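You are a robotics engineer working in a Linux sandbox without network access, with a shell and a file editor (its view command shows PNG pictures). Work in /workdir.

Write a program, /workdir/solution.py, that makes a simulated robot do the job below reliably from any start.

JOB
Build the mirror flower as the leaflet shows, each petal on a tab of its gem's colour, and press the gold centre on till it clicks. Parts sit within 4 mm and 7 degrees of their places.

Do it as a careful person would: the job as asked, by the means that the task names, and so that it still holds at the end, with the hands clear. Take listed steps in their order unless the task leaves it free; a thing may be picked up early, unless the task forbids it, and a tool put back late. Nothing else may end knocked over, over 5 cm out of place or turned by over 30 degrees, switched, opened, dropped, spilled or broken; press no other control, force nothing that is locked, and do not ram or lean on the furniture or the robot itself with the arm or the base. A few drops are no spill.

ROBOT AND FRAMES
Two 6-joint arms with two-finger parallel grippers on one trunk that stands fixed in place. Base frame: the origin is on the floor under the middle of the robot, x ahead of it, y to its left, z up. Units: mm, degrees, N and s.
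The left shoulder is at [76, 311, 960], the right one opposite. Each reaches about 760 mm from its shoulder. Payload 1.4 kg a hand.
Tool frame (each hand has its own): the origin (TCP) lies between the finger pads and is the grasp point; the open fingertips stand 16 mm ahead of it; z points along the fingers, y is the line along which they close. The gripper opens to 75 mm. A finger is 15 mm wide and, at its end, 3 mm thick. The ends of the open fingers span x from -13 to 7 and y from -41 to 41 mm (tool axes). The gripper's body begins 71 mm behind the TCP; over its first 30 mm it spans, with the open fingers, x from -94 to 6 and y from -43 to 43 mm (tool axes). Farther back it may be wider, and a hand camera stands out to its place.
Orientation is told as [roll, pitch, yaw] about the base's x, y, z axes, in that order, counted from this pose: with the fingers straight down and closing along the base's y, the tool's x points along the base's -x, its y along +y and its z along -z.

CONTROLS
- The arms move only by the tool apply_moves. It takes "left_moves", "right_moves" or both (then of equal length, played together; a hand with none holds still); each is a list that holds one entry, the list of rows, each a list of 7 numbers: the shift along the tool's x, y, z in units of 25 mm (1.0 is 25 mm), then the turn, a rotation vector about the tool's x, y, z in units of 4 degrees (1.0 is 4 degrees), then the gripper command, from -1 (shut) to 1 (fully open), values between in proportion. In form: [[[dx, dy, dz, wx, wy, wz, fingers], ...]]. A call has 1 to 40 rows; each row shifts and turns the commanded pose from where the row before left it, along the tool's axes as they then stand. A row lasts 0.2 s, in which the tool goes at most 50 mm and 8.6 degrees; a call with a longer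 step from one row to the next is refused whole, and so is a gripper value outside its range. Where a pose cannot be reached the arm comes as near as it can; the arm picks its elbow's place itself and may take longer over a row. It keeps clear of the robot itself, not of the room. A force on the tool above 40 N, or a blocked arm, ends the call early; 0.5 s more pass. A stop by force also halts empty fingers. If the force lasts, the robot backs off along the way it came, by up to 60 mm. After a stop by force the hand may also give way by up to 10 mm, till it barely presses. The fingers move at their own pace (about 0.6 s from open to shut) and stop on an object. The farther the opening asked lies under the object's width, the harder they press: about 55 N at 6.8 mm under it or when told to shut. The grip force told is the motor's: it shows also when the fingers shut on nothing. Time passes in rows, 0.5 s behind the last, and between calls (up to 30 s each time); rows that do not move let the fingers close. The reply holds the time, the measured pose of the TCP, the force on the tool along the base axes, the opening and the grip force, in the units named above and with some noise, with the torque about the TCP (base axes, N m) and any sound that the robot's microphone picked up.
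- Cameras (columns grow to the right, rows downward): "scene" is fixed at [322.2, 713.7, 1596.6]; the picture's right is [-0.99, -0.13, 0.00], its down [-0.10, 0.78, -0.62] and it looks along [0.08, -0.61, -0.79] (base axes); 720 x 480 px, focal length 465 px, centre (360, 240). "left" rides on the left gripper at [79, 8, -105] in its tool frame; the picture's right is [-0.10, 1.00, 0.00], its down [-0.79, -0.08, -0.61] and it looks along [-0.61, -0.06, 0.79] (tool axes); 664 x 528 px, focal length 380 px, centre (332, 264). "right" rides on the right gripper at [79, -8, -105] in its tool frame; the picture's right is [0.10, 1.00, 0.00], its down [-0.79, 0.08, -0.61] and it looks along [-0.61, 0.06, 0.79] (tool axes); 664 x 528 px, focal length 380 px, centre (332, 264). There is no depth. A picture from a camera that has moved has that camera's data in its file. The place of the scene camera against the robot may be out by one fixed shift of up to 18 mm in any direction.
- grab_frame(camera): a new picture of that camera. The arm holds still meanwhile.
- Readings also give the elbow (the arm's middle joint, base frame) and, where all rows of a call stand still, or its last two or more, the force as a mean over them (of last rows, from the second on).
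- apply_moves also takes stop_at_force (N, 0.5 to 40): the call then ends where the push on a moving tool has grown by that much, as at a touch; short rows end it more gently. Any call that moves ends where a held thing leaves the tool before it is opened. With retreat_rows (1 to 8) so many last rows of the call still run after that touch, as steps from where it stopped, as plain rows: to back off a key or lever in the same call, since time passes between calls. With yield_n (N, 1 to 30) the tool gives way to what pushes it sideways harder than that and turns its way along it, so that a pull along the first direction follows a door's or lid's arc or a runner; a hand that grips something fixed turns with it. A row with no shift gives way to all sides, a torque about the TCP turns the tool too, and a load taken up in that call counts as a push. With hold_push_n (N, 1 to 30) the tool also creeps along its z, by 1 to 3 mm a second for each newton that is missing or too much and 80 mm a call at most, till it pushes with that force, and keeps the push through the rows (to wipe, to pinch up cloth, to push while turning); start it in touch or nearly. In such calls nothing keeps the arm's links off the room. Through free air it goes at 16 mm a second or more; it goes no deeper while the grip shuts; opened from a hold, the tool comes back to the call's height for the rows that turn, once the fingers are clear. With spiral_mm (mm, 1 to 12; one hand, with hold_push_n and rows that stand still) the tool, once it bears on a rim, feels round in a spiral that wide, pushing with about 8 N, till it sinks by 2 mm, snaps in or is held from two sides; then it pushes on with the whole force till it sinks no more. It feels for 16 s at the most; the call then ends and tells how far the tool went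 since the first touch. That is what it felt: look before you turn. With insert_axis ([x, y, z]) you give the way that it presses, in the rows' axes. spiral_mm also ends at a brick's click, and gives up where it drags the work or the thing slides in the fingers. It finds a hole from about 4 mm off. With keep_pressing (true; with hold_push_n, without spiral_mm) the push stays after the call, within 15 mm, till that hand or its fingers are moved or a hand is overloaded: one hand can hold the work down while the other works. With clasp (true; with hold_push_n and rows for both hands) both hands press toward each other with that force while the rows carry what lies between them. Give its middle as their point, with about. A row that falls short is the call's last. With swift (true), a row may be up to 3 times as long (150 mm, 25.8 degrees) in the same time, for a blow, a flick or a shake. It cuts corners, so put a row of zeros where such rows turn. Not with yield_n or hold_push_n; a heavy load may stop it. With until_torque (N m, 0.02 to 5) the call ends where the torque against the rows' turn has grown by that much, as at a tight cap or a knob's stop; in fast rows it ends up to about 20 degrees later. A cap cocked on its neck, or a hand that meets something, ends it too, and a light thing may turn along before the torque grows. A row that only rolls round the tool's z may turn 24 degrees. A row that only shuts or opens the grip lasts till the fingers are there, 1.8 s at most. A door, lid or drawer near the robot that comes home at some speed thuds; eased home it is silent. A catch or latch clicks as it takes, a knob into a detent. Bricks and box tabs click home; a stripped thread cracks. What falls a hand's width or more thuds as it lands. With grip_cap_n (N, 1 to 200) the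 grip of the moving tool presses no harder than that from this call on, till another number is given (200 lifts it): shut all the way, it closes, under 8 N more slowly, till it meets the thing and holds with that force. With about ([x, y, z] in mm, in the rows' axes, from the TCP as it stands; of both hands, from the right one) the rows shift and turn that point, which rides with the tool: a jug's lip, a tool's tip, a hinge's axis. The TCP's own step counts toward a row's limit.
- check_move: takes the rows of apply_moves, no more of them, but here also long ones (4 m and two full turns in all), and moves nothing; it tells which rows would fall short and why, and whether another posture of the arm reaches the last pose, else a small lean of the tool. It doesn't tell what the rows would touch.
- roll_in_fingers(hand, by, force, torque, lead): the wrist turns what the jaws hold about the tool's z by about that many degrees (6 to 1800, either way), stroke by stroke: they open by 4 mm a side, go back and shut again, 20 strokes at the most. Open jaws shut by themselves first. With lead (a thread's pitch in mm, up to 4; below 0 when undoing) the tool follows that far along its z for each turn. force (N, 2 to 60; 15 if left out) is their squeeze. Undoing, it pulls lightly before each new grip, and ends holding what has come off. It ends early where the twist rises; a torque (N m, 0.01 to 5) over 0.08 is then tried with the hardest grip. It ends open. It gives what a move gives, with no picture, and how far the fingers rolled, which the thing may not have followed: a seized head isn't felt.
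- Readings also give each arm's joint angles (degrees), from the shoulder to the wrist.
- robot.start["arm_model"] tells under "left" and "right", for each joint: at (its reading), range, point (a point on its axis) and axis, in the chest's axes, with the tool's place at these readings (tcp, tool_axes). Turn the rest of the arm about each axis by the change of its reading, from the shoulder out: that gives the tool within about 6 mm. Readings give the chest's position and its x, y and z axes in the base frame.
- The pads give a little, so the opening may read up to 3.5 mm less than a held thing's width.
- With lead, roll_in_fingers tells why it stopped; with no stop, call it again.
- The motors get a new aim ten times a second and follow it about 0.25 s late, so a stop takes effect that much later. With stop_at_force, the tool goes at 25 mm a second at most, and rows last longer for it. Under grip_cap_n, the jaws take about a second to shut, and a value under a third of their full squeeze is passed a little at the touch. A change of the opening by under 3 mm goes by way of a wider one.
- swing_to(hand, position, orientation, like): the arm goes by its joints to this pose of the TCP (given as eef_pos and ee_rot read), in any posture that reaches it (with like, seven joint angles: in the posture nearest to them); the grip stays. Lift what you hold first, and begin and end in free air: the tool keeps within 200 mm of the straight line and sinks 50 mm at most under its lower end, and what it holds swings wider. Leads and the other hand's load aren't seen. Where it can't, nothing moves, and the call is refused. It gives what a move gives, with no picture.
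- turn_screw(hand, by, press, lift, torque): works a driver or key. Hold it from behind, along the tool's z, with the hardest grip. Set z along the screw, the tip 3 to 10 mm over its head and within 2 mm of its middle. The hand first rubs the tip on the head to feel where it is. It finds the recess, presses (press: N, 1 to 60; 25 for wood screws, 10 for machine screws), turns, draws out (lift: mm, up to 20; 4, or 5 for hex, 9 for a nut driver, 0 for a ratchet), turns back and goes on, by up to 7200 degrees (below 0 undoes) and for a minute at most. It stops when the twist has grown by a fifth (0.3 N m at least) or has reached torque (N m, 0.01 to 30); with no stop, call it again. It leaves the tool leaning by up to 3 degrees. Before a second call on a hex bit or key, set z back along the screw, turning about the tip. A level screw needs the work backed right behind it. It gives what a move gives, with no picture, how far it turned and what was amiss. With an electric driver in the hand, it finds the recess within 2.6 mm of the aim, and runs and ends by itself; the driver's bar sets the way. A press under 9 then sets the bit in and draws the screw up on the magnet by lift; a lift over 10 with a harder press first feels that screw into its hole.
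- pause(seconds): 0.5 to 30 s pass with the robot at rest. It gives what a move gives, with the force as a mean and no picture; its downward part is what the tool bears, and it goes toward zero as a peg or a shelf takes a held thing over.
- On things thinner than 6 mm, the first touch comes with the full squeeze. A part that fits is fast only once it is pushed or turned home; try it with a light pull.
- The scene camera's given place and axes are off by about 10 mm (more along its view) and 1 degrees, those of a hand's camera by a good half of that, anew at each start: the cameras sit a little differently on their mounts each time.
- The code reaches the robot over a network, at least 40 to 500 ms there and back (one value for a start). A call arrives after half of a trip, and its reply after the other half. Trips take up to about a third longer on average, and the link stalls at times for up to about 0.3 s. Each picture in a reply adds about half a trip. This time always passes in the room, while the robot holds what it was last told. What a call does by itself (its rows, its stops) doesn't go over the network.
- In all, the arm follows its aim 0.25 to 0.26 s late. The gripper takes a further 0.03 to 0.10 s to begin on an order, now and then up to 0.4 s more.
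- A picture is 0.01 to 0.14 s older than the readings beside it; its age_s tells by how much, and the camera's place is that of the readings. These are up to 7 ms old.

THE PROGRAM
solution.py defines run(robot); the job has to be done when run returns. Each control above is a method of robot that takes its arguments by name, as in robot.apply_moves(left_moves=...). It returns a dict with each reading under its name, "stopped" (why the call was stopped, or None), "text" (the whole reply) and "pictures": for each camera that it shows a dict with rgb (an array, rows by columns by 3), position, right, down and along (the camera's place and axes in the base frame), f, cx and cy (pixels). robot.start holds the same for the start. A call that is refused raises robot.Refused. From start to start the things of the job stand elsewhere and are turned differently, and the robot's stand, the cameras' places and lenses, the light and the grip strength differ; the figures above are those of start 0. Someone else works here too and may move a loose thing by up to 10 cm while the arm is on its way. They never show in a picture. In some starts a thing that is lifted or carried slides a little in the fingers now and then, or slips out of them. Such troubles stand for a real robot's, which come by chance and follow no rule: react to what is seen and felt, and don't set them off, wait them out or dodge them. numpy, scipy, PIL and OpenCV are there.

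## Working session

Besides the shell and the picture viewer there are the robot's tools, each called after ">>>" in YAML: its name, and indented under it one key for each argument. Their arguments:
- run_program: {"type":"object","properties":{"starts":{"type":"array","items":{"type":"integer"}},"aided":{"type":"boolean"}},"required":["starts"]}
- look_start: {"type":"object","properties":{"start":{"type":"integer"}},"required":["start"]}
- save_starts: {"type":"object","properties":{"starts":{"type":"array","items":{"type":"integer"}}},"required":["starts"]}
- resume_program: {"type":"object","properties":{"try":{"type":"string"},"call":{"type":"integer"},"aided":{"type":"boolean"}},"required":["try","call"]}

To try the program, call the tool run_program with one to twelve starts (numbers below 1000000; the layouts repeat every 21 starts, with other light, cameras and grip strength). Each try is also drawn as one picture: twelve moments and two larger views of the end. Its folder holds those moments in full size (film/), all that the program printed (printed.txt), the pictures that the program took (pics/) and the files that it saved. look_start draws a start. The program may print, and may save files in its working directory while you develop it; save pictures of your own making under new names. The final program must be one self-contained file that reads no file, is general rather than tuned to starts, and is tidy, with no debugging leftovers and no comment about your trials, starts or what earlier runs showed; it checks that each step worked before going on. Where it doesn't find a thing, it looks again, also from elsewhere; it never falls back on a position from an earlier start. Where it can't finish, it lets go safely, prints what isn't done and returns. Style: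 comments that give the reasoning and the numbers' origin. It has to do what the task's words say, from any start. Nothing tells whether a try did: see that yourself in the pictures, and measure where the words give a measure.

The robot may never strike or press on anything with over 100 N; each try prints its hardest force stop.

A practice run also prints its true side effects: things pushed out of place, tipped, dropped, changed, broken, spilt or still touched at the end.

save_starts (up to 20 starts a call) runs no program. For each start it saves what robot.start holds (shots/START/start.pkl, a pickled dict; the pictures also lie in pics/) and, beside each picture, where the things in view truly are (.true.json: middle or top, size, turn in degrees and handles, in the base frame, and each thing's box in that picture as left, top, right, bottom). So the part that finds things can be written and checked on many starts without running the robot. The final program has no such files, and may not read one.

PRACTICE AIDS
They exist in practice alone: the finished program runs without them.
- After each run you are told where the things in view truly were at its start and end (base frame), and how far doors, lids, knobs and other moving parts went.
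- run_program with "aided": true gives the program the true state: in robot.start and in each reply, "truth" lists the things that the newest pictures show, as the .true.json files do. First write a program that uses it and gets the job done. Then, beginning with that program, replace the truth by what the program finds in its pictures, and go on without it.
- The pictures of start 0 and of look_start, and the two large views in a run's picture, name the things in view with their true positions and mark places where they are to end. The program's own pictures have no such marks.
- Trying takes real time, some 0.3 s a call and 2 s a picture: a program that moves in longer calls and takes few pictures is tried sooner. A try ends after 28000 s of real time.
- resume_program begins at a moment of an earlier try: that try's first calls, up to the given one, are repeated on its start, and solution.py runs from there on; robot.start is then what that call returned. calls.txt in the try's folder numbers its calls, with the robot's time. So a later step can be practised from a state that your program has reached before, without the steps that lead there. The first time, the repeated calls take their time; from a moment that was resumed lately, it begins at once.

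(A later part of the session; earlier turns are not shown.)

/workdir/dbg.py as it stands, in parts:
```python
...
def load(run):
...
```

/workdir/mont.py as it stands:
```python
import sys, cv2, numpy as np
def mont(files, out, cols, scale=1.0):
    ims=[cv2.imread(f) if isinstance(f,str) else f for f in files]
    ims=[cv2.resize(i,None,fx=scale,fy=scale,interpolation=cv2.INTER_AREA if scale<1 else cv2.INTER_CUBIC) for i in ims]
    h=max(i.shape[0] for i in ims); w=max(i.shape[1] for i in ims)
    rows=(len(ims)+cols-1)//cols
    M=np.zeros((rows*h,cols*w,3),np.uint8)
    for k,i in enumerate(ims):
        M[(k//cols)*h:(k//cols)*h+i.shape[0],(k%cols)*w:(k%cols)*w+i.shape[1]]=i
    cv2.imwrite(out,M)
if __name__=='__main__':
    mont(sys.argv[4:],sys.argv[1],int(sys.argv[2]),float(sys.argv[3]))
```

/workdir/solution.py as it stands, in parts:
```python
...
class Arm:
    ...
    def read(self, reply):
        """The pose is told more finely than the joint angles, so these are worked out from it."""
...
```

```bash
cd /workdir; cat show.py; cat dbg.py; python3 show.py 022_start105 carry find_disc sunk pick inspect | cut -c1-220
```

```text
"""python3 show.py run [tags]: the notes of a run"""
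exec(open('solution.py').read());exec(open('dbg.py').read())
log,N=load(sys.argv[1])
for tag,i,k in N:
    if sys.argv[2:] and tag not in sys.argv[2:]: continue
    o=[]
    for a,v in k.items():
        if a=='fit': f=Fit(*v);o.append(f'share {share(f):.2f}/{f.seen.sum():.0f}')
        elif a=='shown': o.append(' '.join(f'{p[0][0]}{np.int32(knob(Part(*p)).round())}' for p in v))
        elif a in('camera','mount','disc','gains','filled'): pass
        else: o.append(f'{a} {round(float(v),2) if isinstance(v,(float,np.floating)) else v}')
    print(i,tag,*o)
"""helpers for looking at logs; exec after the solution's source"""
import pickle,sys,time
from mont import mont
np.set_printoptions(precision=2,suppress=True,linewidth=220)
import glob
class Lazy(dict):
    def __missing__(s,k):
        if k!='rgb': raise KeyError(k)
        return np.ascontiguousarray(cv2.imread(s['file'])[...,::-1])
def load(run):
    d=sorted(glob.glob(f'/workdir/runs/{run}*'))[-1]
    log,N=pickle.load(open(d+'/log.pkl','rb'))
    files={c:sorted(glob.glob(f'{d}/pics/*_{c}.png'),key=lambda f:int(f.split('/')[-1].split('_')[0])) for c in('left','right','scene')}
    want={c:sum(c in (o.get('pictures') or {}) for _,_,o in log) for c in files}
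    for c in files: files[c]=[None]*(want[c]-len(files[c]))+files[c][-want[c]:] if want[c] else []
    for _,_,o in log:
        for c in list(o.get('pictures') or {}): o['pictures'][c]=Lazy(o['pictures'][c],file=files[c].pop(0))
    return log,N
def shot(log,i):
    while log[i][0] not in('grab_frame',): i-=1
    return next(iter(log[i][2]['pictures'].values()))
def draw(pic,items,z=1,col=(0,255,255)):
    im=cv2.resize(pic.rgb[...,::-1],None,fx=z,fy=z,interpolation=cv2.INTER_CUBIC)
    for shapes,T in items:
        for s in shapes:
            P=put(T,pic.rim(T,s));P=P[P[:,2]>10]
            if len(P)>2: cv2.polylines(im,[np.int32((pic.project(P).clip(-3000,3000)*z+(z-1)/2)*16)],True,col,1,cv2.LINE_AA,4)
    return im
def label(im,t):
    im=np.ascontiguousarray(im);cv2.putText(im,str(t),(4,16),0,.55,(0,0,0),3,cv2.LINE_AA);cv2.putText(im,str(t),(4,16),0,.55,(255,255,255),1,cv2.LINE_AA);return im
ONE=np.ones(3,np.float32)
39 carry text left red [397.19 291.27 764.81] -> 6 turn 15 lean 0 tilt 0/1
48 pick ok True
51 find_disc share 0.92/299 change [-0.25 -0.14 -0.16 -0.98 -2.28  1.43]
55 find_disc share 0.89/314 change [-0.18 -0.07  0.06  0.7  -0.07  0.98]
56 sunk went [ 0.05  0.52 -0.09  1.85 -1.07 10.7 ]
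60 find_disc share 0.87/366 change [ 0.   -0.18 -0.12 -1.71  1.48  0.88]
60 carry text left red [314.85 455.2  758.57] -> 2 turn -45 lean 10 tilt 0/6
67 pick ok True
70 find_disc share 0.84/357 change [ 0.13 -0.01 -0.34 -2.28  1.03 -1.34]
73 find_disc share 0.79/449 change [ 0.14  0.11 -0.25 -1.36  0.41 -1.2 ]
74 sunk went [ 0.64  0.3   0.64 -0.52  0.25 10.89]
78 find_disc share 0.85/474 change [ 0.21  0.01 -0.13 -0.84  0.46 -0.78]
78 carry text left red [346.41 203.78 764.3 ] -> 4 turn 75 lean 0 tilt 0/1
84 pick ok True
87 find_disc share 0.77/401 change [-0.03 -0.03 -0.4  -1.18  0.32 -0.39]
92 find_disc share 0.79/425 change [-0.08  0.07 -0.22  0.05  0.94 -0.05]
93 sunk went [-0.01  0.71  0.07  0.39  1.04 10.72]
97 find_disc share 0.78/467 change [ 0.04  0.11 -0.27 -0.28  1.38  0.16]
97 carry text left red [562.92 236.01 765.34] -> 0 turn -15 lean 30 tilt 0/1
106 pick ok True
109 find_disc share 0.92/333 change [-0.09  0.04 -0.08 -1.58 -0.66 -0.35]
112 find_disc share 0.90/372 change [-0.03  0.12  0.03 -0.92 -0.33  0.1 ]
113 sunk went [ 0.41  0.79  0.28 -0.03 -0.02 11.45]
117 find_disc share 0.92/391 change [-0.05 -0.03 -0.04 -0.38  0.41  0.17]
117 carry text left red [515.11 439.2  767.69] -> 8 turn 15 lean 30 tilt 0/8
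126 pick ok True
129 find_disc share 0.98/259 change [-0.03  0.08  0.01 -1.51 -0.08  0.52]
135 find_disc share 0.93/333 change [-0.12 -0.02 -0.04 -0.52 -0.08  0.53]
136 sunk went [ 0.29  0.86  0.39  0.62  1.35 11.5 ]
140 find_disc share 0.93/341 change [-0.12 -0.12  0.03 -1.29 -0.7   0.95]
142 find_disc share 0.92/404 change [-0.01 -0.05  0.   -0.67  1.61  0.36]
142 inspect
142 carry text right blue [ 321.19 -303.54  764.88] -> 7 turn 45 lean 0 tilt 0/1
154 pick ok True
158 find_disc share 0.77/422 change [-0.01 -0.12 -0.16 -0.7   0.8  -0.1 ]
164 find_disc share 0.78/451 change [ 0.06  0.01 -0.21 -0.3   0.75 -0.46]
165 sunk went [-0.13 -0.08 -0.18 -0.36 -0.2   9.15]
169 find_disc share 0.77/439 change [-0.1  -0.05 -0.51 -1.84 -0.37 -0.81]
169 carry text right blue [ 450.54 -175.23  768.51] -> 9 turn 45 lean 20 tilt 0/1
177 pick ok True
180 find_disc share 0.83/396 change [-0.07  0.02 -0.63 -1.7  -0.74  0.33]
185 find_disc share 0.80/426 change [-0.05  0.06 -0.49 -1.01  0.4  -0.13]
186 sunk went [ 0.08  0.43 -0.1   0.78  0.53 10.02]
190 find_disc share 0.83/424 change [ 0.1   0.03 -0.44 -0.93  0.33  0.27]
190 carry text right blue [ 319.42 -187.91  768.37] -> 5 turn -75 lean 20 tilt 0/0
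202 pick ok True
205 find_disc share 0.92/405 change [ 0.1  -0.01 -0.53 -1.33  1.18  0.79]
207 find_disc share 0.92/422 change [-0.05 -0.01 -0.4  -1.13  1.41  0.54]
212 find_disc share 0.91/419 change [ 0.07 -0.04 -0.23 -0.59  0.84  0.09]
213 sunk went [-0.28  0.58  0.57 -0.59  0.91  9.25]
217 find_disc share 0.90/404 change [ 0.08  0.01 -0.46  2.07  0.76  0.31]
217 carry text right blue [ 429.46 -376.5   766.62] -> 1 turn -15 lean 30 tilt 0/2
224 pick ok True
227 find_disc share 0.94/334 change [ 0.06  0.11 -0.72  1.6   0.21  1.17]
230 find_disc share 0.94/352 change [ 0.11  0.02 -0.52  0.53  1.12  0.9 ]
231 sunk went [ 0.28  0.4   0.24  0.49  2.47 11.  ]
235 find_disc share 0.90/322 change [ 0.1   0.15 -0.1   0.88 -1.62 -0.1 ]
235 carry text right blue [ 610.52 -378.32  766.48] -> 3 turn -105 lean 25 tilt 0/1
243 pick ok True
246 find_disc share 0.87/312 change [ 0.22  0.04 -0.15 -0.87  0.89  0.43]
251 find_disc share 0.90/320 change [ 0.22  0.09 -0.43 -0.3   0.44  0.64]
252 sunk went [-0.29  0.05 -0.26  1.06  0.62  9.95]
256 find_disc share 0.90/360 change [ 0.17  0.09 -0.43 -0.51 -0.45  0.29]
258 find_disc share 0.94/388 change [ 0.06  0.13 -0.21 -1.18 -1.46 -0.11]
260 find_disc share 0.90/355 change [ 0.11  0.02 -0.14 -0.54 -1.27  0.19]
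260 inspect
260 carry text right gold [ 568.7  -245.45  760.63] -> 10 turn -45 lean 20 tilt 0/0
267 pick ok True
270 find_disc share 0.95/349 change [-0.    0.14 -0.44 -1.02 -0.16  0.54]
276 find_disc share 0.94/317 change [ 0.03  0.15 -0.28 -0.97  0.34  0.35]
277 sunk went [-0.04  0.59  0.83  0.17  1.73  0.81]
279 find_disc share 0.97/282 change [ 0.13  0.74  0.45 -2.57 -0.02  7.85]
285 find_disc share 0.11/332 change [ 0.   -0.07  0.02  1.3   0.51  0.44]
293 find_disc share 0.62/344 change [ 0.15  0.85 -0.03 -4.51 -1.03  4.37]
295 find_disc share 0.52/348 change [-0.04  0.56 -0.05 -3.13 -2.39  2.55]
297 inspect
```

View /workdir/runs/022_start105/film.png

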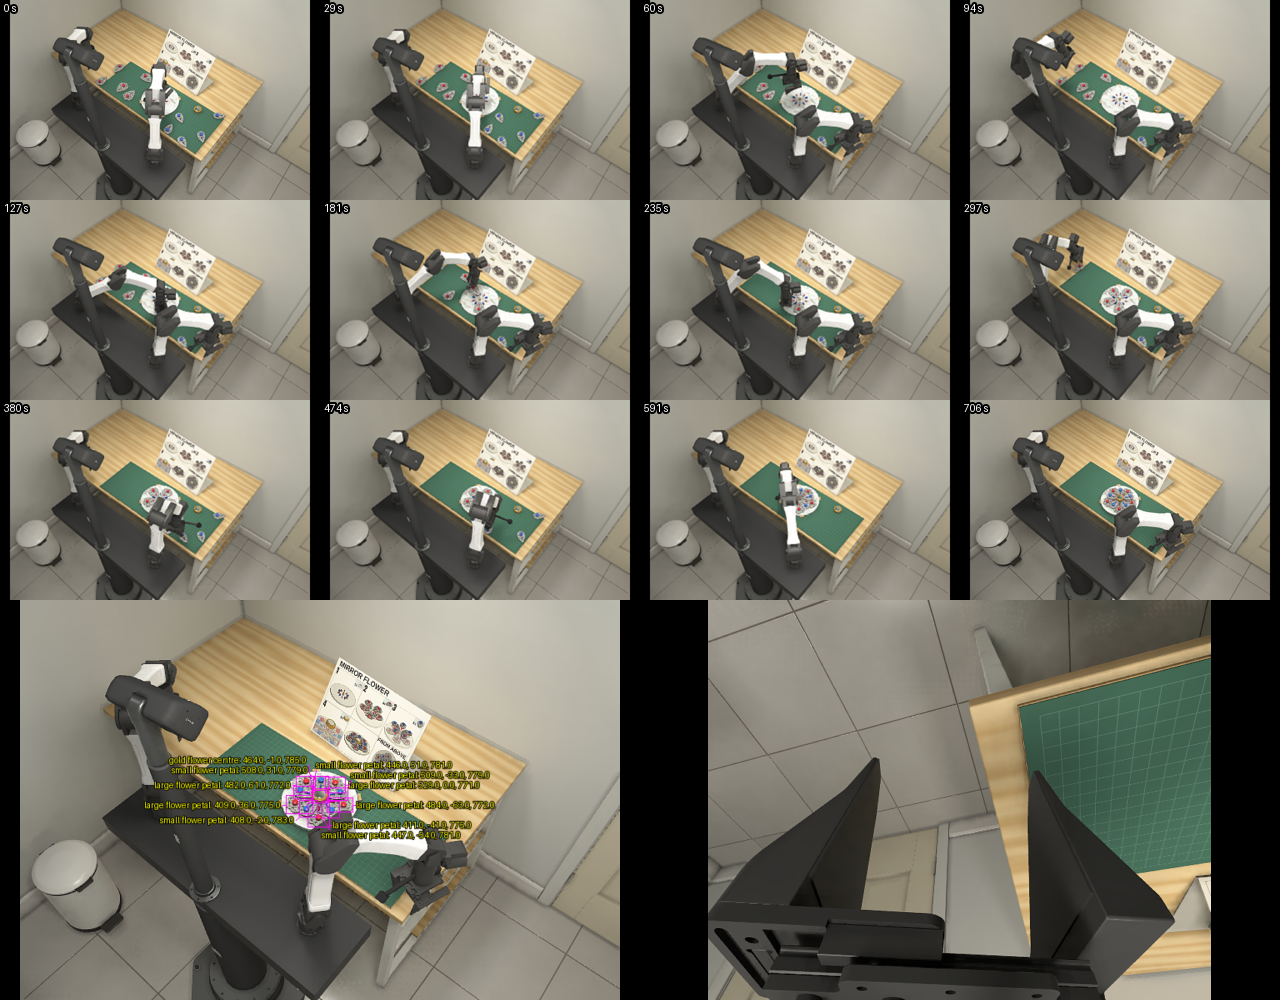

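```bash
cd /workdir; cat t15.py; python3 t15.py 022_start105 268 299 | cut -c1-330; sed -n 268,300p runs/022_start105/calls.txt | cut -c1-200
```

```text
exec(open('solution.py').read());exec(open('dbg.py').read())
run=sys.argv[1];log,N=load(run)
for i in range(int(sys.argv[2]),int(sys.argv[3])+1):
    n,kw,o=log[i]
    if n=='grab_frame': print(i,'frame');continue
    nm=kw.get('hand') or [k for k in kw if k.endswith('_moves')][0][:-6]
    rows=np.array(kw[nm+'_moves'][0]) if nm+'_moves' in kw else np.zeros((1,7))
    print(i,n,nm,len(rows),'sum',(rows[:,:6].sum(0)*[25,25,25,4,4,4]).round(1),{k:v for k,v in kw.items() if 'moves' not in k and k not in('like','insert_axis','position','orientation')},'pos',o[nm+'_eef_pos'],'rot',o[nm+'_ee_rot'],'F',o[nm+'_ft_force'],'w',o[nm+'_width'],'q',np.delete(o[nm+'_joint angles'],2))
    for l in o['text'].splitlines():
        if 'reach' in l or 'heard' in l or 'stopped' in l: print('      ',l)
268 frame
269 apply_moves right 19 sum [226.1 154.6 -32.5  -9.    4.9 -27.3] {} pos [459.5, -3.2, 816.7] rot [-0.4, -17.4, -15.1] F [-0.7, -0.8, 3.0] w 52.7 q [ 37.4  54.1  61.9  53.5 103.9  51.2]
270 frame
271 apply_moves right 7 sum [-3.2 -3.8  9.9  1.2 -2.1  0.6] {} pos [463.9, -2.8, 809.2] rot [-0.2, -18.5, -15.6] F [0.4, -0.4, 3.4] w 52.7 q [ 37.4  54.7  62.6  51.5 104.9  51.6]
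272 apply_moves right 4 sum [-4.6  2.7 -8.2 -0.8 -0.6  0.7] {} pos [463.9, -2.9, 807.2] rot [-0.1, -18.4, -16.5] F [-0.2, -1.2, 1.1] w 52.7 q [ 37.4  55.   62.5  51.5 104.8  52.4]
273 apply_moves right 4 sum [ 3.7  2.8 -1.2 -1.   1.3 -0. ] {} pos [462.6, -1.5, 807.0] rot [0.1, -18.0, -16.4] F [-1.1, -1.3, 2.0] w 52.7 q [ 37.4  55.   62.6  51.5 104.4  52.4]
274 apply_moves right 4 sum [-2.7 -2.   0.6  0.7 -0.9  0.2] {} pos [463.0, -1.5, 806.5] rot [0.2, -18.2, -16.7] F [2.9, 2.0, 1.5] w 52.7 q [ 37.4  54.9  62.8  51.2 104.6  52.7]
275 apply_moves right 4 sum [-0.4 -0.9  0.   0.1 -0.1 -0.9] {} pos [463.3, -2.3, 806.6] rot [-0.1, -18.4, -16.3] F [3.0, 1.8, 1.5] w 52.7 q [ 37.4  54.9  62.8  51.2 104.9  52.3]
276 frame
277 apply_moves right 21 sum [ 14.2 -10.8  23.9   2.1   2.4  -0.4] {} pos [462.8, -5.0, 801.2] rot [-0.4, -18.3, -16.4] F [3.4, 1.9, 9.2] w 52.7 q [ 37.3  55.1  63.7  50.5 104.9  52.3]
278 apply_moves right 8 sum [-13.7   7.4 -38.8  -2.1   0.3  -1.2] {} pos [461.9, -3.6, 801.6] rot [-0.4, -17.5, -15.5] F [-6.3, -3.6, -5.1] w 52.7 q [ 37.2  55.7  62.5  51.4 104.1  51.5]
       heard: snap
279 frame
280 apply_moves right 7 sum [-13.1   4.2 -20.3  -2.7  -1.6   0.5] {} pos [455.9, -6.7, 805.5] rot [-1.4, -15.8, -14.6] F [0.2, 0.1, -6.8] w 52.7 q [ 37.1  55.6  61.7  54.  103.2  50.9]
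281 apply_moves right 4 sum [-8.6  3.4  4.6 -0.3 -2.7  0.4] {} pos [461.2, -5.7, 806.1] rot [-1.0, -17.0, -14.8] F [8.3, 8.2, -4.8] w 52.7 q [ 37.1  55.5  61.8  52.8 104.   50.8]
282 apply_moves right 4 sum [0.6 0.2 0.7 0.1 0.1 1.3] {} pos [462.8, -4.2, 812.4] rot [-0.3, -17.5, -15.4] F [1.3, 2.0, -4.6] w 52.7 q [ 37.1  54.8  61.7  52.9 104.   51.2]
283 apply_moves right 4 sum [ 0.2 -0.6  0.1  0.2 -0.1  0.4] {} pos [464.8, -3.5, 813.8] rot [-0.1, -18.0, -15.7] F [1.5, 1.9, -4.7] w 52.7 q [ 37.1  54.8  61.4  52.9 104.3  51.5]
284 apply_moves right 7 sum [ 1.6  1.3 -5.5 -1.3  0.9 -2. ] {} pos [464.3, -3.8, 814.1] rot [-0.2, -17.7, -14.8] F [4.4, 3.7, -3.6] w 52.6 q [ 37.   54.7  61.4  52.9 103.9  50.5]
285 frame
286 apply_moves right 1 sum [ 7.8 -5.2  9.8  1.7  0.9 -0.1] {} pos [462.4, -5.4, 812.2] rot [-0.5, -17.5, -14.7] F [7.0, 5.2, -2.2] w 52.6 q [ 37.1  54.7  61.9  52.8 104.   50.5]
287 apply_moves right 3 sum [0. 0. 0. 0. 0. 0.] {} pos [462.0, -5.3, 811.5] rot [-0.7, -17.5, -14.6] F [-1.1, 0.5, -0.5] w 68.6 q [ 37.1  54.8  61.8  52.9 104.1  50.5]
288 apply_moves right 7 sum [-20.5   5.8 -48.3  -2.6  -2.2   0.9] {} pos [469.2, -0.5, 851.2] rot [2.5, -19.7, -15.7] F [0.1, 0.4, -5.1] w 68.6 q [ 37.   50.6  60.8  54.3 103.9  50.5]
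289 swing_to right 1 sum [0. 0. 0. 0. 0. 0.] {'hand': 'right'} pos [468.8, -0.1, 851.2] rot [2.4, -19.7, -15.6] F [0.6, 1.4, 0.8] w 68.6 q [ 37.1  50.7  60.6  54.5 104.   50.5]
290 apply_moves right 2 sum [0. 0. 0. 0. 0. 0.] {} pos [468.8, -0.1, 851.1] rot [2.4, -19.7, -15.6] F [0.6, 0.3, -1.1] w 68.6 q [ 37.1  50.7  60.6  54.5 104.   50.5]
291 apply_moves right 15 sum [ 14.5  -1.8 -45.1 -11.8  15.6 -50.7] {} pos [446.0, -12.5, 900.3] rot [1.8, -8.4, 36.2] F [-14.2, -11.2, -4.4] w 68.6 q [36.1 56.5 38.5 76.6 88.2 -0.1]
292 apply_moves right 3 sum [0. 0. 0. 0. 0. 0.] {} pos [445.6, -12.2, 900.2] rot [1.9, -8.5, 36.2] F [-6.9, -5.7, -1.8] w 0.5 q [36.1 56.4 38.7 76.5 88.1 -0.1]
293 frame
294 apply_moves right 9 sum [ 61.5 -16.3 -60.5   2.6   3.2   2. ] {} pos [399.3, -55.7, 929.4] rot [1.4, -3.2, 35.4] F [11.2, 8.8, 1.8] w 75.3 q [35.2 42.  58.2 76.6 88.6 -0.2]
295 frame
296 apply_moves right 14 sum [ -9.8  26.9   3.6  -6.7  -2.1 -51.5] {} pos [386.3, -46.8, 929.7] rot [2.3, -5.2, 85.6] F [9.1, 6.3, 1.4] w 75.3 q [ 40.   38.1  64.4  75.5  84.6 -45.6]
297 frame
298 apply_moves right 26 sum [ 425.8 -271.8  -29.4    7.6    7.4  109. ] {} pos [245.6, -468.2, 937.3] rot [1.5, 0.6, -21.3] F [5.7, -4.5, 1.4] w 75.3 q [-39.8   6.2 108.   66.9  88.8 -18.5]
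268 641.8 s grab_frame
269 646.7 s apply_moves
270 647.1 s grab_frame
271 649.9 s apply_moves
272 651.6 s apply_moves
273 653.4 s apply_moves
274 655.1 s apply_moves
275 656.8 s apply_moves
276 657.1 s grab_frame
277 662.7 s apply_moves
278 665.1 s apply_moves
279 665.5 s grab_frame
280 668.8 s apply_moves
281 670.5 s apply_moves
282 672.1 s apply_moves
283 673.8 s apply_moves
284 676.1 s apply_moves
285 676.5 s grab_frame
286 678.3 s apply_moves
287 680.4 s apply_moves
288 682.7 s apply_moves
289 683.8 s swing_to
290 685.1 s apply_moves
291 689.0 s apply_moves
292 690.8 s apply_moves
293 691.2 s grab_frame
294 694.5 s apply_moves
295 694.9 s grab_frame
296 699.3 s apply_moves
297 699.7 s grab_frame
298 706.1 s apply_movesTraceback (most recent call last):
  File "/workdir/t15.py", line 4, in <module>
    n,kw,o=log[i]
           ~~~^^^
IndexError: list index out of range
```

```bash
cd /workdir; cat > t31.py <<'E'
"""the gold step in all runs: how far it sank, whether a snap was heard in the sink, and later"""
exec(open('solution.py').read());exec(open('dbg.py').read())
for d in sorted(glob.glob('runs/0*')):
    try: log,N=pickle.load(open(d+'/log.pkl','rb'))
    except Exception as e: continue
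    gold=False;out=[]
    for tag,i,k in N:
        if tag=='carry': gold='gold' in k.get('text','')
        if tag=='sunk' and gold:
            heard=[(j-i,[l for l in log[j][2].get('text','').splitlines() if l.startswith('heard')]) for j in range(i,min(i+5,len(log)))]
            out.append((round(float(k['went'][5]),1),[(j,h[0][:40]) for j,h in heard if h]))
    if out: print(d[5:],out)
E
python3 t31.py
```

```text
Traceback (most recent call last):
  File "/workdir/t31.py", line 11, in <module>
    out.append((round(float(k['went'][5]),1),[(j,h[0][:40]) for j,h in heard if h]))
                            ~^^^^^^^^
KeyError: 'went'
```

```bash
cd /workdir; sed -i "s/if tag=='sunk' and gold:/if tag=='sunk' and gold and 'went' in k:/" t31.py; python3 t31.py; cat > t32.py <<'E'
"""all sinks that stopped on top of the post"""
exec(open('solution.py').read());exec(open('dbg.py').read())
tot=0;bad=[]
for d in sorted(glob.glob('runs/0*')):
    try: log,N=pickle.load(open(d+'/log.pkl','rb'))
    except Exception as e: continue
    for tag,i,k in N:
        if tag=='carry': text=k.get('text','')
        if tag=='sunk' and 'went' in k:
            tot+=1
            if k['went'][5]<6: print(d[5:],i,text,k['went'])
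print(tot)
E
python3 t32.py
```

```text
019_start73 [(8.9, [(0, 'heard: snap')])]
021_start73 [(8.7, [(0, 'heard: snap')])]
022_start105 [(0.8, [(1, 'heard: snap')])]
022_start106 [(9.5, [(0, 'heard: snap')])]
022_start107 [(9.2, [(0, 'heard: snap')])]
022_start108 [(9.4, [(0, 'heard: snap')])]
022_start109 [(9.4, [(0, 'heard: snap')])]
022_start110 [(9.6, [(0, 'heard: snap')])]
022_start111 [(8.2, [(1, 'heard: snap')])]
022_start112 [(8.4, [(0, 'heard: snap')])]
022_start113 [(9.4, [(0, 'heard: snap')])]
022_start114 [(9.6, [(0, 'heard: snap')])]
022_start115 [(9.3, [(0, 'heard: snap')])]
022_start116 [(9.7, [(0, 'heard: snap')])]
018_start73 60 right red [451.51 -40.   768.08] -> 4 turn -135 lean 10 tilt 0/1 [-0.21  0.03 -0.47 -0.28  0.47  1.09]
018_start73 67 right red [451.51 -40.   768.08] -> 4 turn -135 lean 10 tilt 0/1 [-0.62 -0.28 -0.3   0.65  0.47  2.3 ]
018_start73 75 right red [451.51 -40.   768.08] -> 4 turn -135 lean 10 tilt 0/1 [-0.21 -0.17 -0.23  0.22  1.51  2.01]
018_start73 103 right red [ 450.45 -288.23  766.03] -> 4 turn -135 lean 25 tilt 0/0 [ 0.41  0.56  0.14 -0.92  1.5   2.66]
018_start73 112 right red [ 450.45 -288.23  766.03] -> 4 turn -135 lean 25 tilt 0/0 [-0.08  0.    0.26 -0.23  0.91  4.62]
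018_start73 161 right red [450.57 -41.72 778.72] -> 6 turn -135 lean 35 tilt 10/9 [ -6.13  -1.22   1.27  -3.08  -9.21 -12.76]
018_start73 193 right red [450.57 -41.72 778.72] -> 6 turn -135 lean 35 tilt 10/9 [-4.82 -1.02  1.28 -1.94 -8.36 -6.83]
018_start73 217 right red [450.57 -41.72 778.72] -> 6 turn -135 lean 35 tilt 10/9 [-2.13  0.03 -0.32 -3.34 -2.93 -4.7 ]
018_start73 245 right red [ 451.84 -328.35  758.54] -> 4 turn -135 lean 20 tilt 0/1 [-0.08 -0.29  0.22  1.13  0.04  2.63]
018_start73 253 right red [ 451.84 -328.35  758.54] -> 4 turn -135 lean 20 tilt 0/1 [ 0.26  0.42  0.1  -0.09  1.85  2.69]
018_start73 260 right red [ 451.84 -328.35  758.54] -> 4 turn -135 lean 20 tilt 0/1 [ 0.36  0.43  0.28 -0.15  2.08  1.18]
018_start73 289 right red [ 444.08 -388.52  756.5 ] -> 4 turn -135 lean 30 tilt 0/0 [ 0.74  0.33  0.17 -1.07  1.32  3.52]
018_start73 316 left red [452.3  -41.13 770.38] -> 4 turn -135 lean 30 tilt 0/9 [ 0.39  0.74  0.33 -1.99  2.56  1.17]
018_start73 331 left red [452.3  -41.13 770.38] -> 4 turn -135 lean 30 tilt 0/9 [ 1.11  0.45 -0.7  -1.6   2.72  1.43]
018_start73 342 left red [452.3  -41.13 770.38] -> 4 turn -135 lean 30 tilt 0/9 [ 0.62  0.21 -0.35 -0.02  0.28  1.7 ]
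018_start73 367 left red [457.09 112.46 754.16] -> 4 turn -135 lean 30 tilt 0/1 [-0.11  0.8  -0.27 -1.27  1.56  1.46]
018_start73 381 left red [457.09 112.46 754.16] -> 4 turn -135 lean 30 tilt 0/1 [ 0.5   2.28 -0.19 -0.87  1.82  1.68]
018_start73 387 left red [457.09 112.46 754.16] -> 4 turn -135 lean 30 tilt 0/1 [-0.36  0.8   0.21 -0.04  1.46  1.71]
018_start73 416 left red [456.04 112.02 753.76] -> 4 turn -135 lean 30 tilt 0/1 [ 0.23  0.94  0.34 -1.84  3.77  1.13]
018_start73 423 left red [456.04 112.02 753.76] -> 4 turn -135 lean 30 tilt 0/1 [ 0.5   0.93 -0.49 -1.41  3.2   1.25]
018_start73 431 left red [456.04 112.02 753.76] -> 4 turn -135 lean 30 tilt 0/1 [-0.42  0.68  0.18 -0.93  1.41  0.77]
018_start73 458 left red [456.13 110.38 753.74] -> 4 turn -135 lean 30 tilt 0/1 [ 0.39  1.16 -0.51 -2.    2.92  0.5 ]
018_start73 469 left red [456.13 110.38 753.74] -> 4 turn -135 lean 30 tilt 0/1 [ 0.02  0.83  0.26 -0.7   2.28  1.1 ]
018_start73 476 left red [456.13 110.38 753.74] -> 4 turn -135 lean 30 tilt 0/1 [ 0.44  0.53 -0.21 -1.24  1.53  1.33]
018_start73 511 right red [457.11 110.87 753.62] -> 4 turn -105 lean 25 tilt 10/1 [ 1.51  1.33  0.88  0.18  2.38 -1.84]
018_start73 535 right red [457.11 110.87 753.62] -> 4 turn -105 lean 25 tilt 10/1 [-1.15 -1.26 -0.05  1.16  1.42 -2.11]
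018_start73 563 right red [457.11 110.87 753.62] -> 4 turn -105 lean 25 tilt 10/1 [-0.03  0.92 -0.08  1.06  0.51 -1.33]
018_start73 593 right red [418.12 103.49 756.15] -> 4 turn -75 lean 20 tilt 10/0 [-0.31 -1.22 -0.34  4.84 -0.72 -0.72]
018_start73 621 right red [418.12 103.49 756.15] -> 4 turn -75 lean 20 tilt 10/0 [-1.63 -2.05  0.24  4.83  1.16 -1.63]
018_start73 650 right red [418.12 103.49 756.15] -> 4 turn -75 lean 20 tilt 10/0 [ 0.48 -0.73  0.07  4.43  0.56 -0.72]
018_start73 700 right red [415.77  99.91 755.71] -> 4 turn -45 lean 20 tilt 10/0 [-0.29 -0.7  -0.64  5.05  0.83  0.8 ]
018_start73 709 right red [415.77  99.91 755.71] -> 4 turn -45 lean 20 tilt 10/0 [-1.65 -1.95 -0.27  5.85 -0.96  0.18]
018_start73 718 right red [415.77  99.91 755.71] -> 4 turn -45 lean 20 tilt 10/0 [-1.29 -1.41 -0.79  6.69 -1.82 -0.97]
018_start73 763 right red [ 413.55 -460.59  755.54] -> 4 turn -135 lean 0 tilt 0/0 [ 0.19 -0.29  0.47  3.42  2.2   0.63]
018_start73 772 right red [ 413.55 -460.59  755.54] -> 4 turn -135 lean 0 tilt 0/0 [0.24 0.28 0.66 0.36 0.21 0.79]
018_start73 777 right red [ 413.55 -460.59  755.54] -> 4 turn -135 lean 0 tilt 0/0 [ 0.18 -0.29 -0.1   2.3   1.36 -0.14]
018_start73 805 right red [ 455.01 -297.52  748.86] -> 4 turn -135 lean 10 tilt 0/1 [-0.85 -0.43  0.36  0.67  0.    2.35]
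018_start73 812 right red [ 455.01 -297.52  748.86] -> 4 turn -135 lean 10 tilt 0/1 [-0.67 -0.74  0.17  2.15  0.37  2.1 ]
018_start73 821 right red [ 455.01 -297.52  748.86] -> 4 turn -135 lean 10 tilt 0/1 [-0.8  -0.99  0.48  2.98  0.27  1.25]
018_start73 849 right red [ 454.57 -296.13  747.9 ] -> 4 turn -135 lean 10 tilt 0/1 [0.66 0.72 0.46 0.05 0.36 0.62]
018_start73 855 right red [ 454.57 -296.13  747.9 ] -> 4 turn -135 lean 10 tilt 0/1 [ 0.07  0.32 -0.15  0.97  0.5   2.72]
018_start73 864 right red [ 454.57 -296.13  747.9 ] -> 4 turn -135 lean 10 tilt 0/1 [0.4  0.61 0.57 1.01 0.51 1.78]
018_start73 902 right red [ 455.8  -296.22  747.07] -> 4 turn -45 lean 10 tilt 10/0 [ 0.27 -0.84 -0.78  5.2   2.16 -0.35]
018_start73 907 right red [ 455.8  -296.22  747.07] -> 4 turn -45 lean 10 tilt 10/0 [ 2.26 -0.09 -0.16  4.75  1.76 -1.24]
018_start73 920 right red [ 455.8  -296.22  747.07] -> 4 turn -45 lean 10 tilt 10/0 [ 1.03 -0.75 -0.59  4.12  2.67 -1.02]
018_start73 963 right red [ 450.45 -294.82  747.39] -> 4 turn -15 lean 0 tilt 10/1 [ 1.6  -0.58 -1.37  4.76  2.71  0.54]
018_start73 970 right red [ 450.45 -294.82  747.39] -> 4 turn -15 lean 0 tilt 10/1 [ 1.01 -0.45 -0.57  4.61  2.27  1.68]
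018_start73 988 right red [ 450.45 -294.82  747.39] -> 4 turn -15 lean 0 tilt 10/1 [ 0.8  -1.05 -0.81  4.6   3.26 -0.02]
018_start73 1037 right red [ 455.86 -290.66  747.5 ] -> 4 turn -75 lean 10 tilt 10/1 [ 0.79 -0.65 -0.76  4.29  3.2  -1.26]
018_start73 1051 right red [ 455.86 -290.66  747.5 ] -> 4 turn -75 lean 10 tilt 10/1 [ 1.3  -0.29 -0.27  4.02  3.64 -1.  ]
018_start73 1080 right red [ 455.86 -290.66  747.5 ] -> 4 turn -75 lean 10 tilt 10/1 [ 0.77 -0.87 -0.34  4.11  3.43 -1.37]
019_start73 64 right blue [ 445.17 -121.83  798.52] -> 5 turn -75 lean 40 tilt 0/23 [-2.12  0.14 -1.09 -0.24 -1.45 -1.42]
019_start73 73 right blue [ 445.17 -121.83  798.52] -> 5 turn -75 lean 40 tilt 0/23 [-1.09  0.22 -0.39  0.01 -0.36 -1.32]
019_start73 84 right blue [ 445.17 -121.83  798.52] -> 5 turn -75 lean 40 tilt 0/23 [-1.26 -0.42  0.86 -0.92 -1.24 -1.86]
022_start105 277 right gold [ 568.7  -245.45  760.63] -> 10 turn -45 lean 20 tilt 0/0 [-0.04  0.59  0.83  0.17  1.73  0.81]
022_start114 222 right blue [ 619.24 -309.93  770.23] -> 9 turn 75 lean 25 tilt 0/1 [-0.14  1.23  0.62 -1.48 -1.3  -0.06]
193
```

```bash
cd /workdir; cat runs/022_start116/printed.txt runs/022_start106/printed.txt; python3 - <<'E'
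import pickle
for r in ('022_start116','022_start106'):
    exec(open('solution.py').read());exec(open('dbg.py').read())
    log,N=load(r)
    for i,(n,kw,o) in enumerate(log):
        if o.get('stopped') or 'out of reach' in o.get('text',''):
            print(r,i,n,o.get('stopped'));print(o['text'][:900])
            print([ (j,k['text']) for t,j,k in N if t=='carry' and j<=i][-2:])
E
```

```text
Trouble: the left arm fell short: stopped in row 23 (left hand): the force on the tool passed its limit at 40 N (the readings are from after the stop); the commanded pose is now the measured one
The flower is built.
calls 316 real 988 cpu 43
Trouble: the right arm fell short: no reach
The flower is built.
calls 324 real 1101 cpu 57
022_start116 122 apply_moves stopped in row 23 (left hand): the force on the tool passed its limit at 40 N (the readings are from after the stop); the commanded pose is now the measured one
time_s: 257.6
left_eef_pos: [588.9, 379.3, 795.4]
left_ee_rot: [-5.4, -2.2, 78.8]
left_ft_force: [-3.1, -0.6, -3.5]
left_wrist_torque: [-0.07, 0.06, 0.08]
left_width: 39.9
left_grip_force: 0.1
left_joint angles: [-12.9, 74.7, 0.0, 27.6, 71.9, 89.8, 65.8]
left_elbow: [329.3, 361.3, 1029.0]
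right_eef_pos: [230.1, -452.7, 928.0]
right_ee_rot: [2.0, 6.4, -21.7]
right_ft_force: [0.1, 0.1, 0.1]
right_wrist_torque: [0.01, -0.03, 0.01]
right_width: 75.1
right_grip_force: 0.1
right_joint angles: [-38.7, 7.2, 0.0, 110.4, 69.2, 90.0, -17.0]
right_elbow: [100.2, -336.3, 1222.5]
left joints allow a turn about the tool's z of: [0.0, -50.0]
chest position: [0.1, 0.1, 960.1]
chest axes: [[1.0, 0.0, 0.0], [0.0, 1.0, 0.0], [0.0, 0.0, 1.0]]
stops so far: 1, the hardest at 40 N
stopped in row 23 (left hand): the force on the tool passed its limit at 40 N (the readings are from after the stop); the commanded
[(101, 'left red [537.14 297.57 767.45] -> 0 turn -15 lean 20 tilt 0/1'), (121, 'left red [518.11 494.99 768.46] -> 4 turn -75 lean 0 tilt 0/13')]
022_start106 285 apply_moves None
time_s: 659.6
left_eef_pos: [218.5, 465.8, 944.5]
left_ee_rot: [2.8, 6.4, 22.4]
left_ft_force: [0.1, 0.6, 0.6]
left_wrist_torque: [0.01, -0.07, -0.01]
left_width: 75.2
left_grip_force: 0.1
left_joint angles: [-39.8, 5.1, 0.0, 108.8, 71.4, 94.5, -17.3]
left_elbow: [91.8, 329.2, 1223.7]
right_eef_pos: [500.6, 35.9, 830.5]
right_ee_rot: [3.3, -17.3, 30.6]
right_ft_force: [-5.8, -4.0, 2.2]
right_wrist_torque: [0.01, -0.17, 0.07]
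right_width: 51.1
right_grip_force: 58.3
right_joint angles: [36.4, 75.0, 0.0, 18.7, 68.8, 88.4, 5.6]
right_elbow: [278.4, -137.4, 1029.4]
right hand out of reach, approached as far as the arm can: row 1 (row 1: the arm can't take that pose from this posture; short by 12.0 mm and 1.0 degrees)
right joints allow a turn about the tool's z of: [110.0, -120.0]
chest position: [0.1, 0.1, 959.9]
chest axes: [[1.0, 0.0, 0.0], [0.0, 1.0, 0.0], [0.0, 0.0, 1.0]]
[(242, 'right gold [ 328.87 -243.75  762.79] -> 10 turn -75 lean 20 tilt 0/1'), (247, 'right gold [ 394.24 -311.02  760.78] -> 10 turn -75 lean 20 tilt 0/0')]
```

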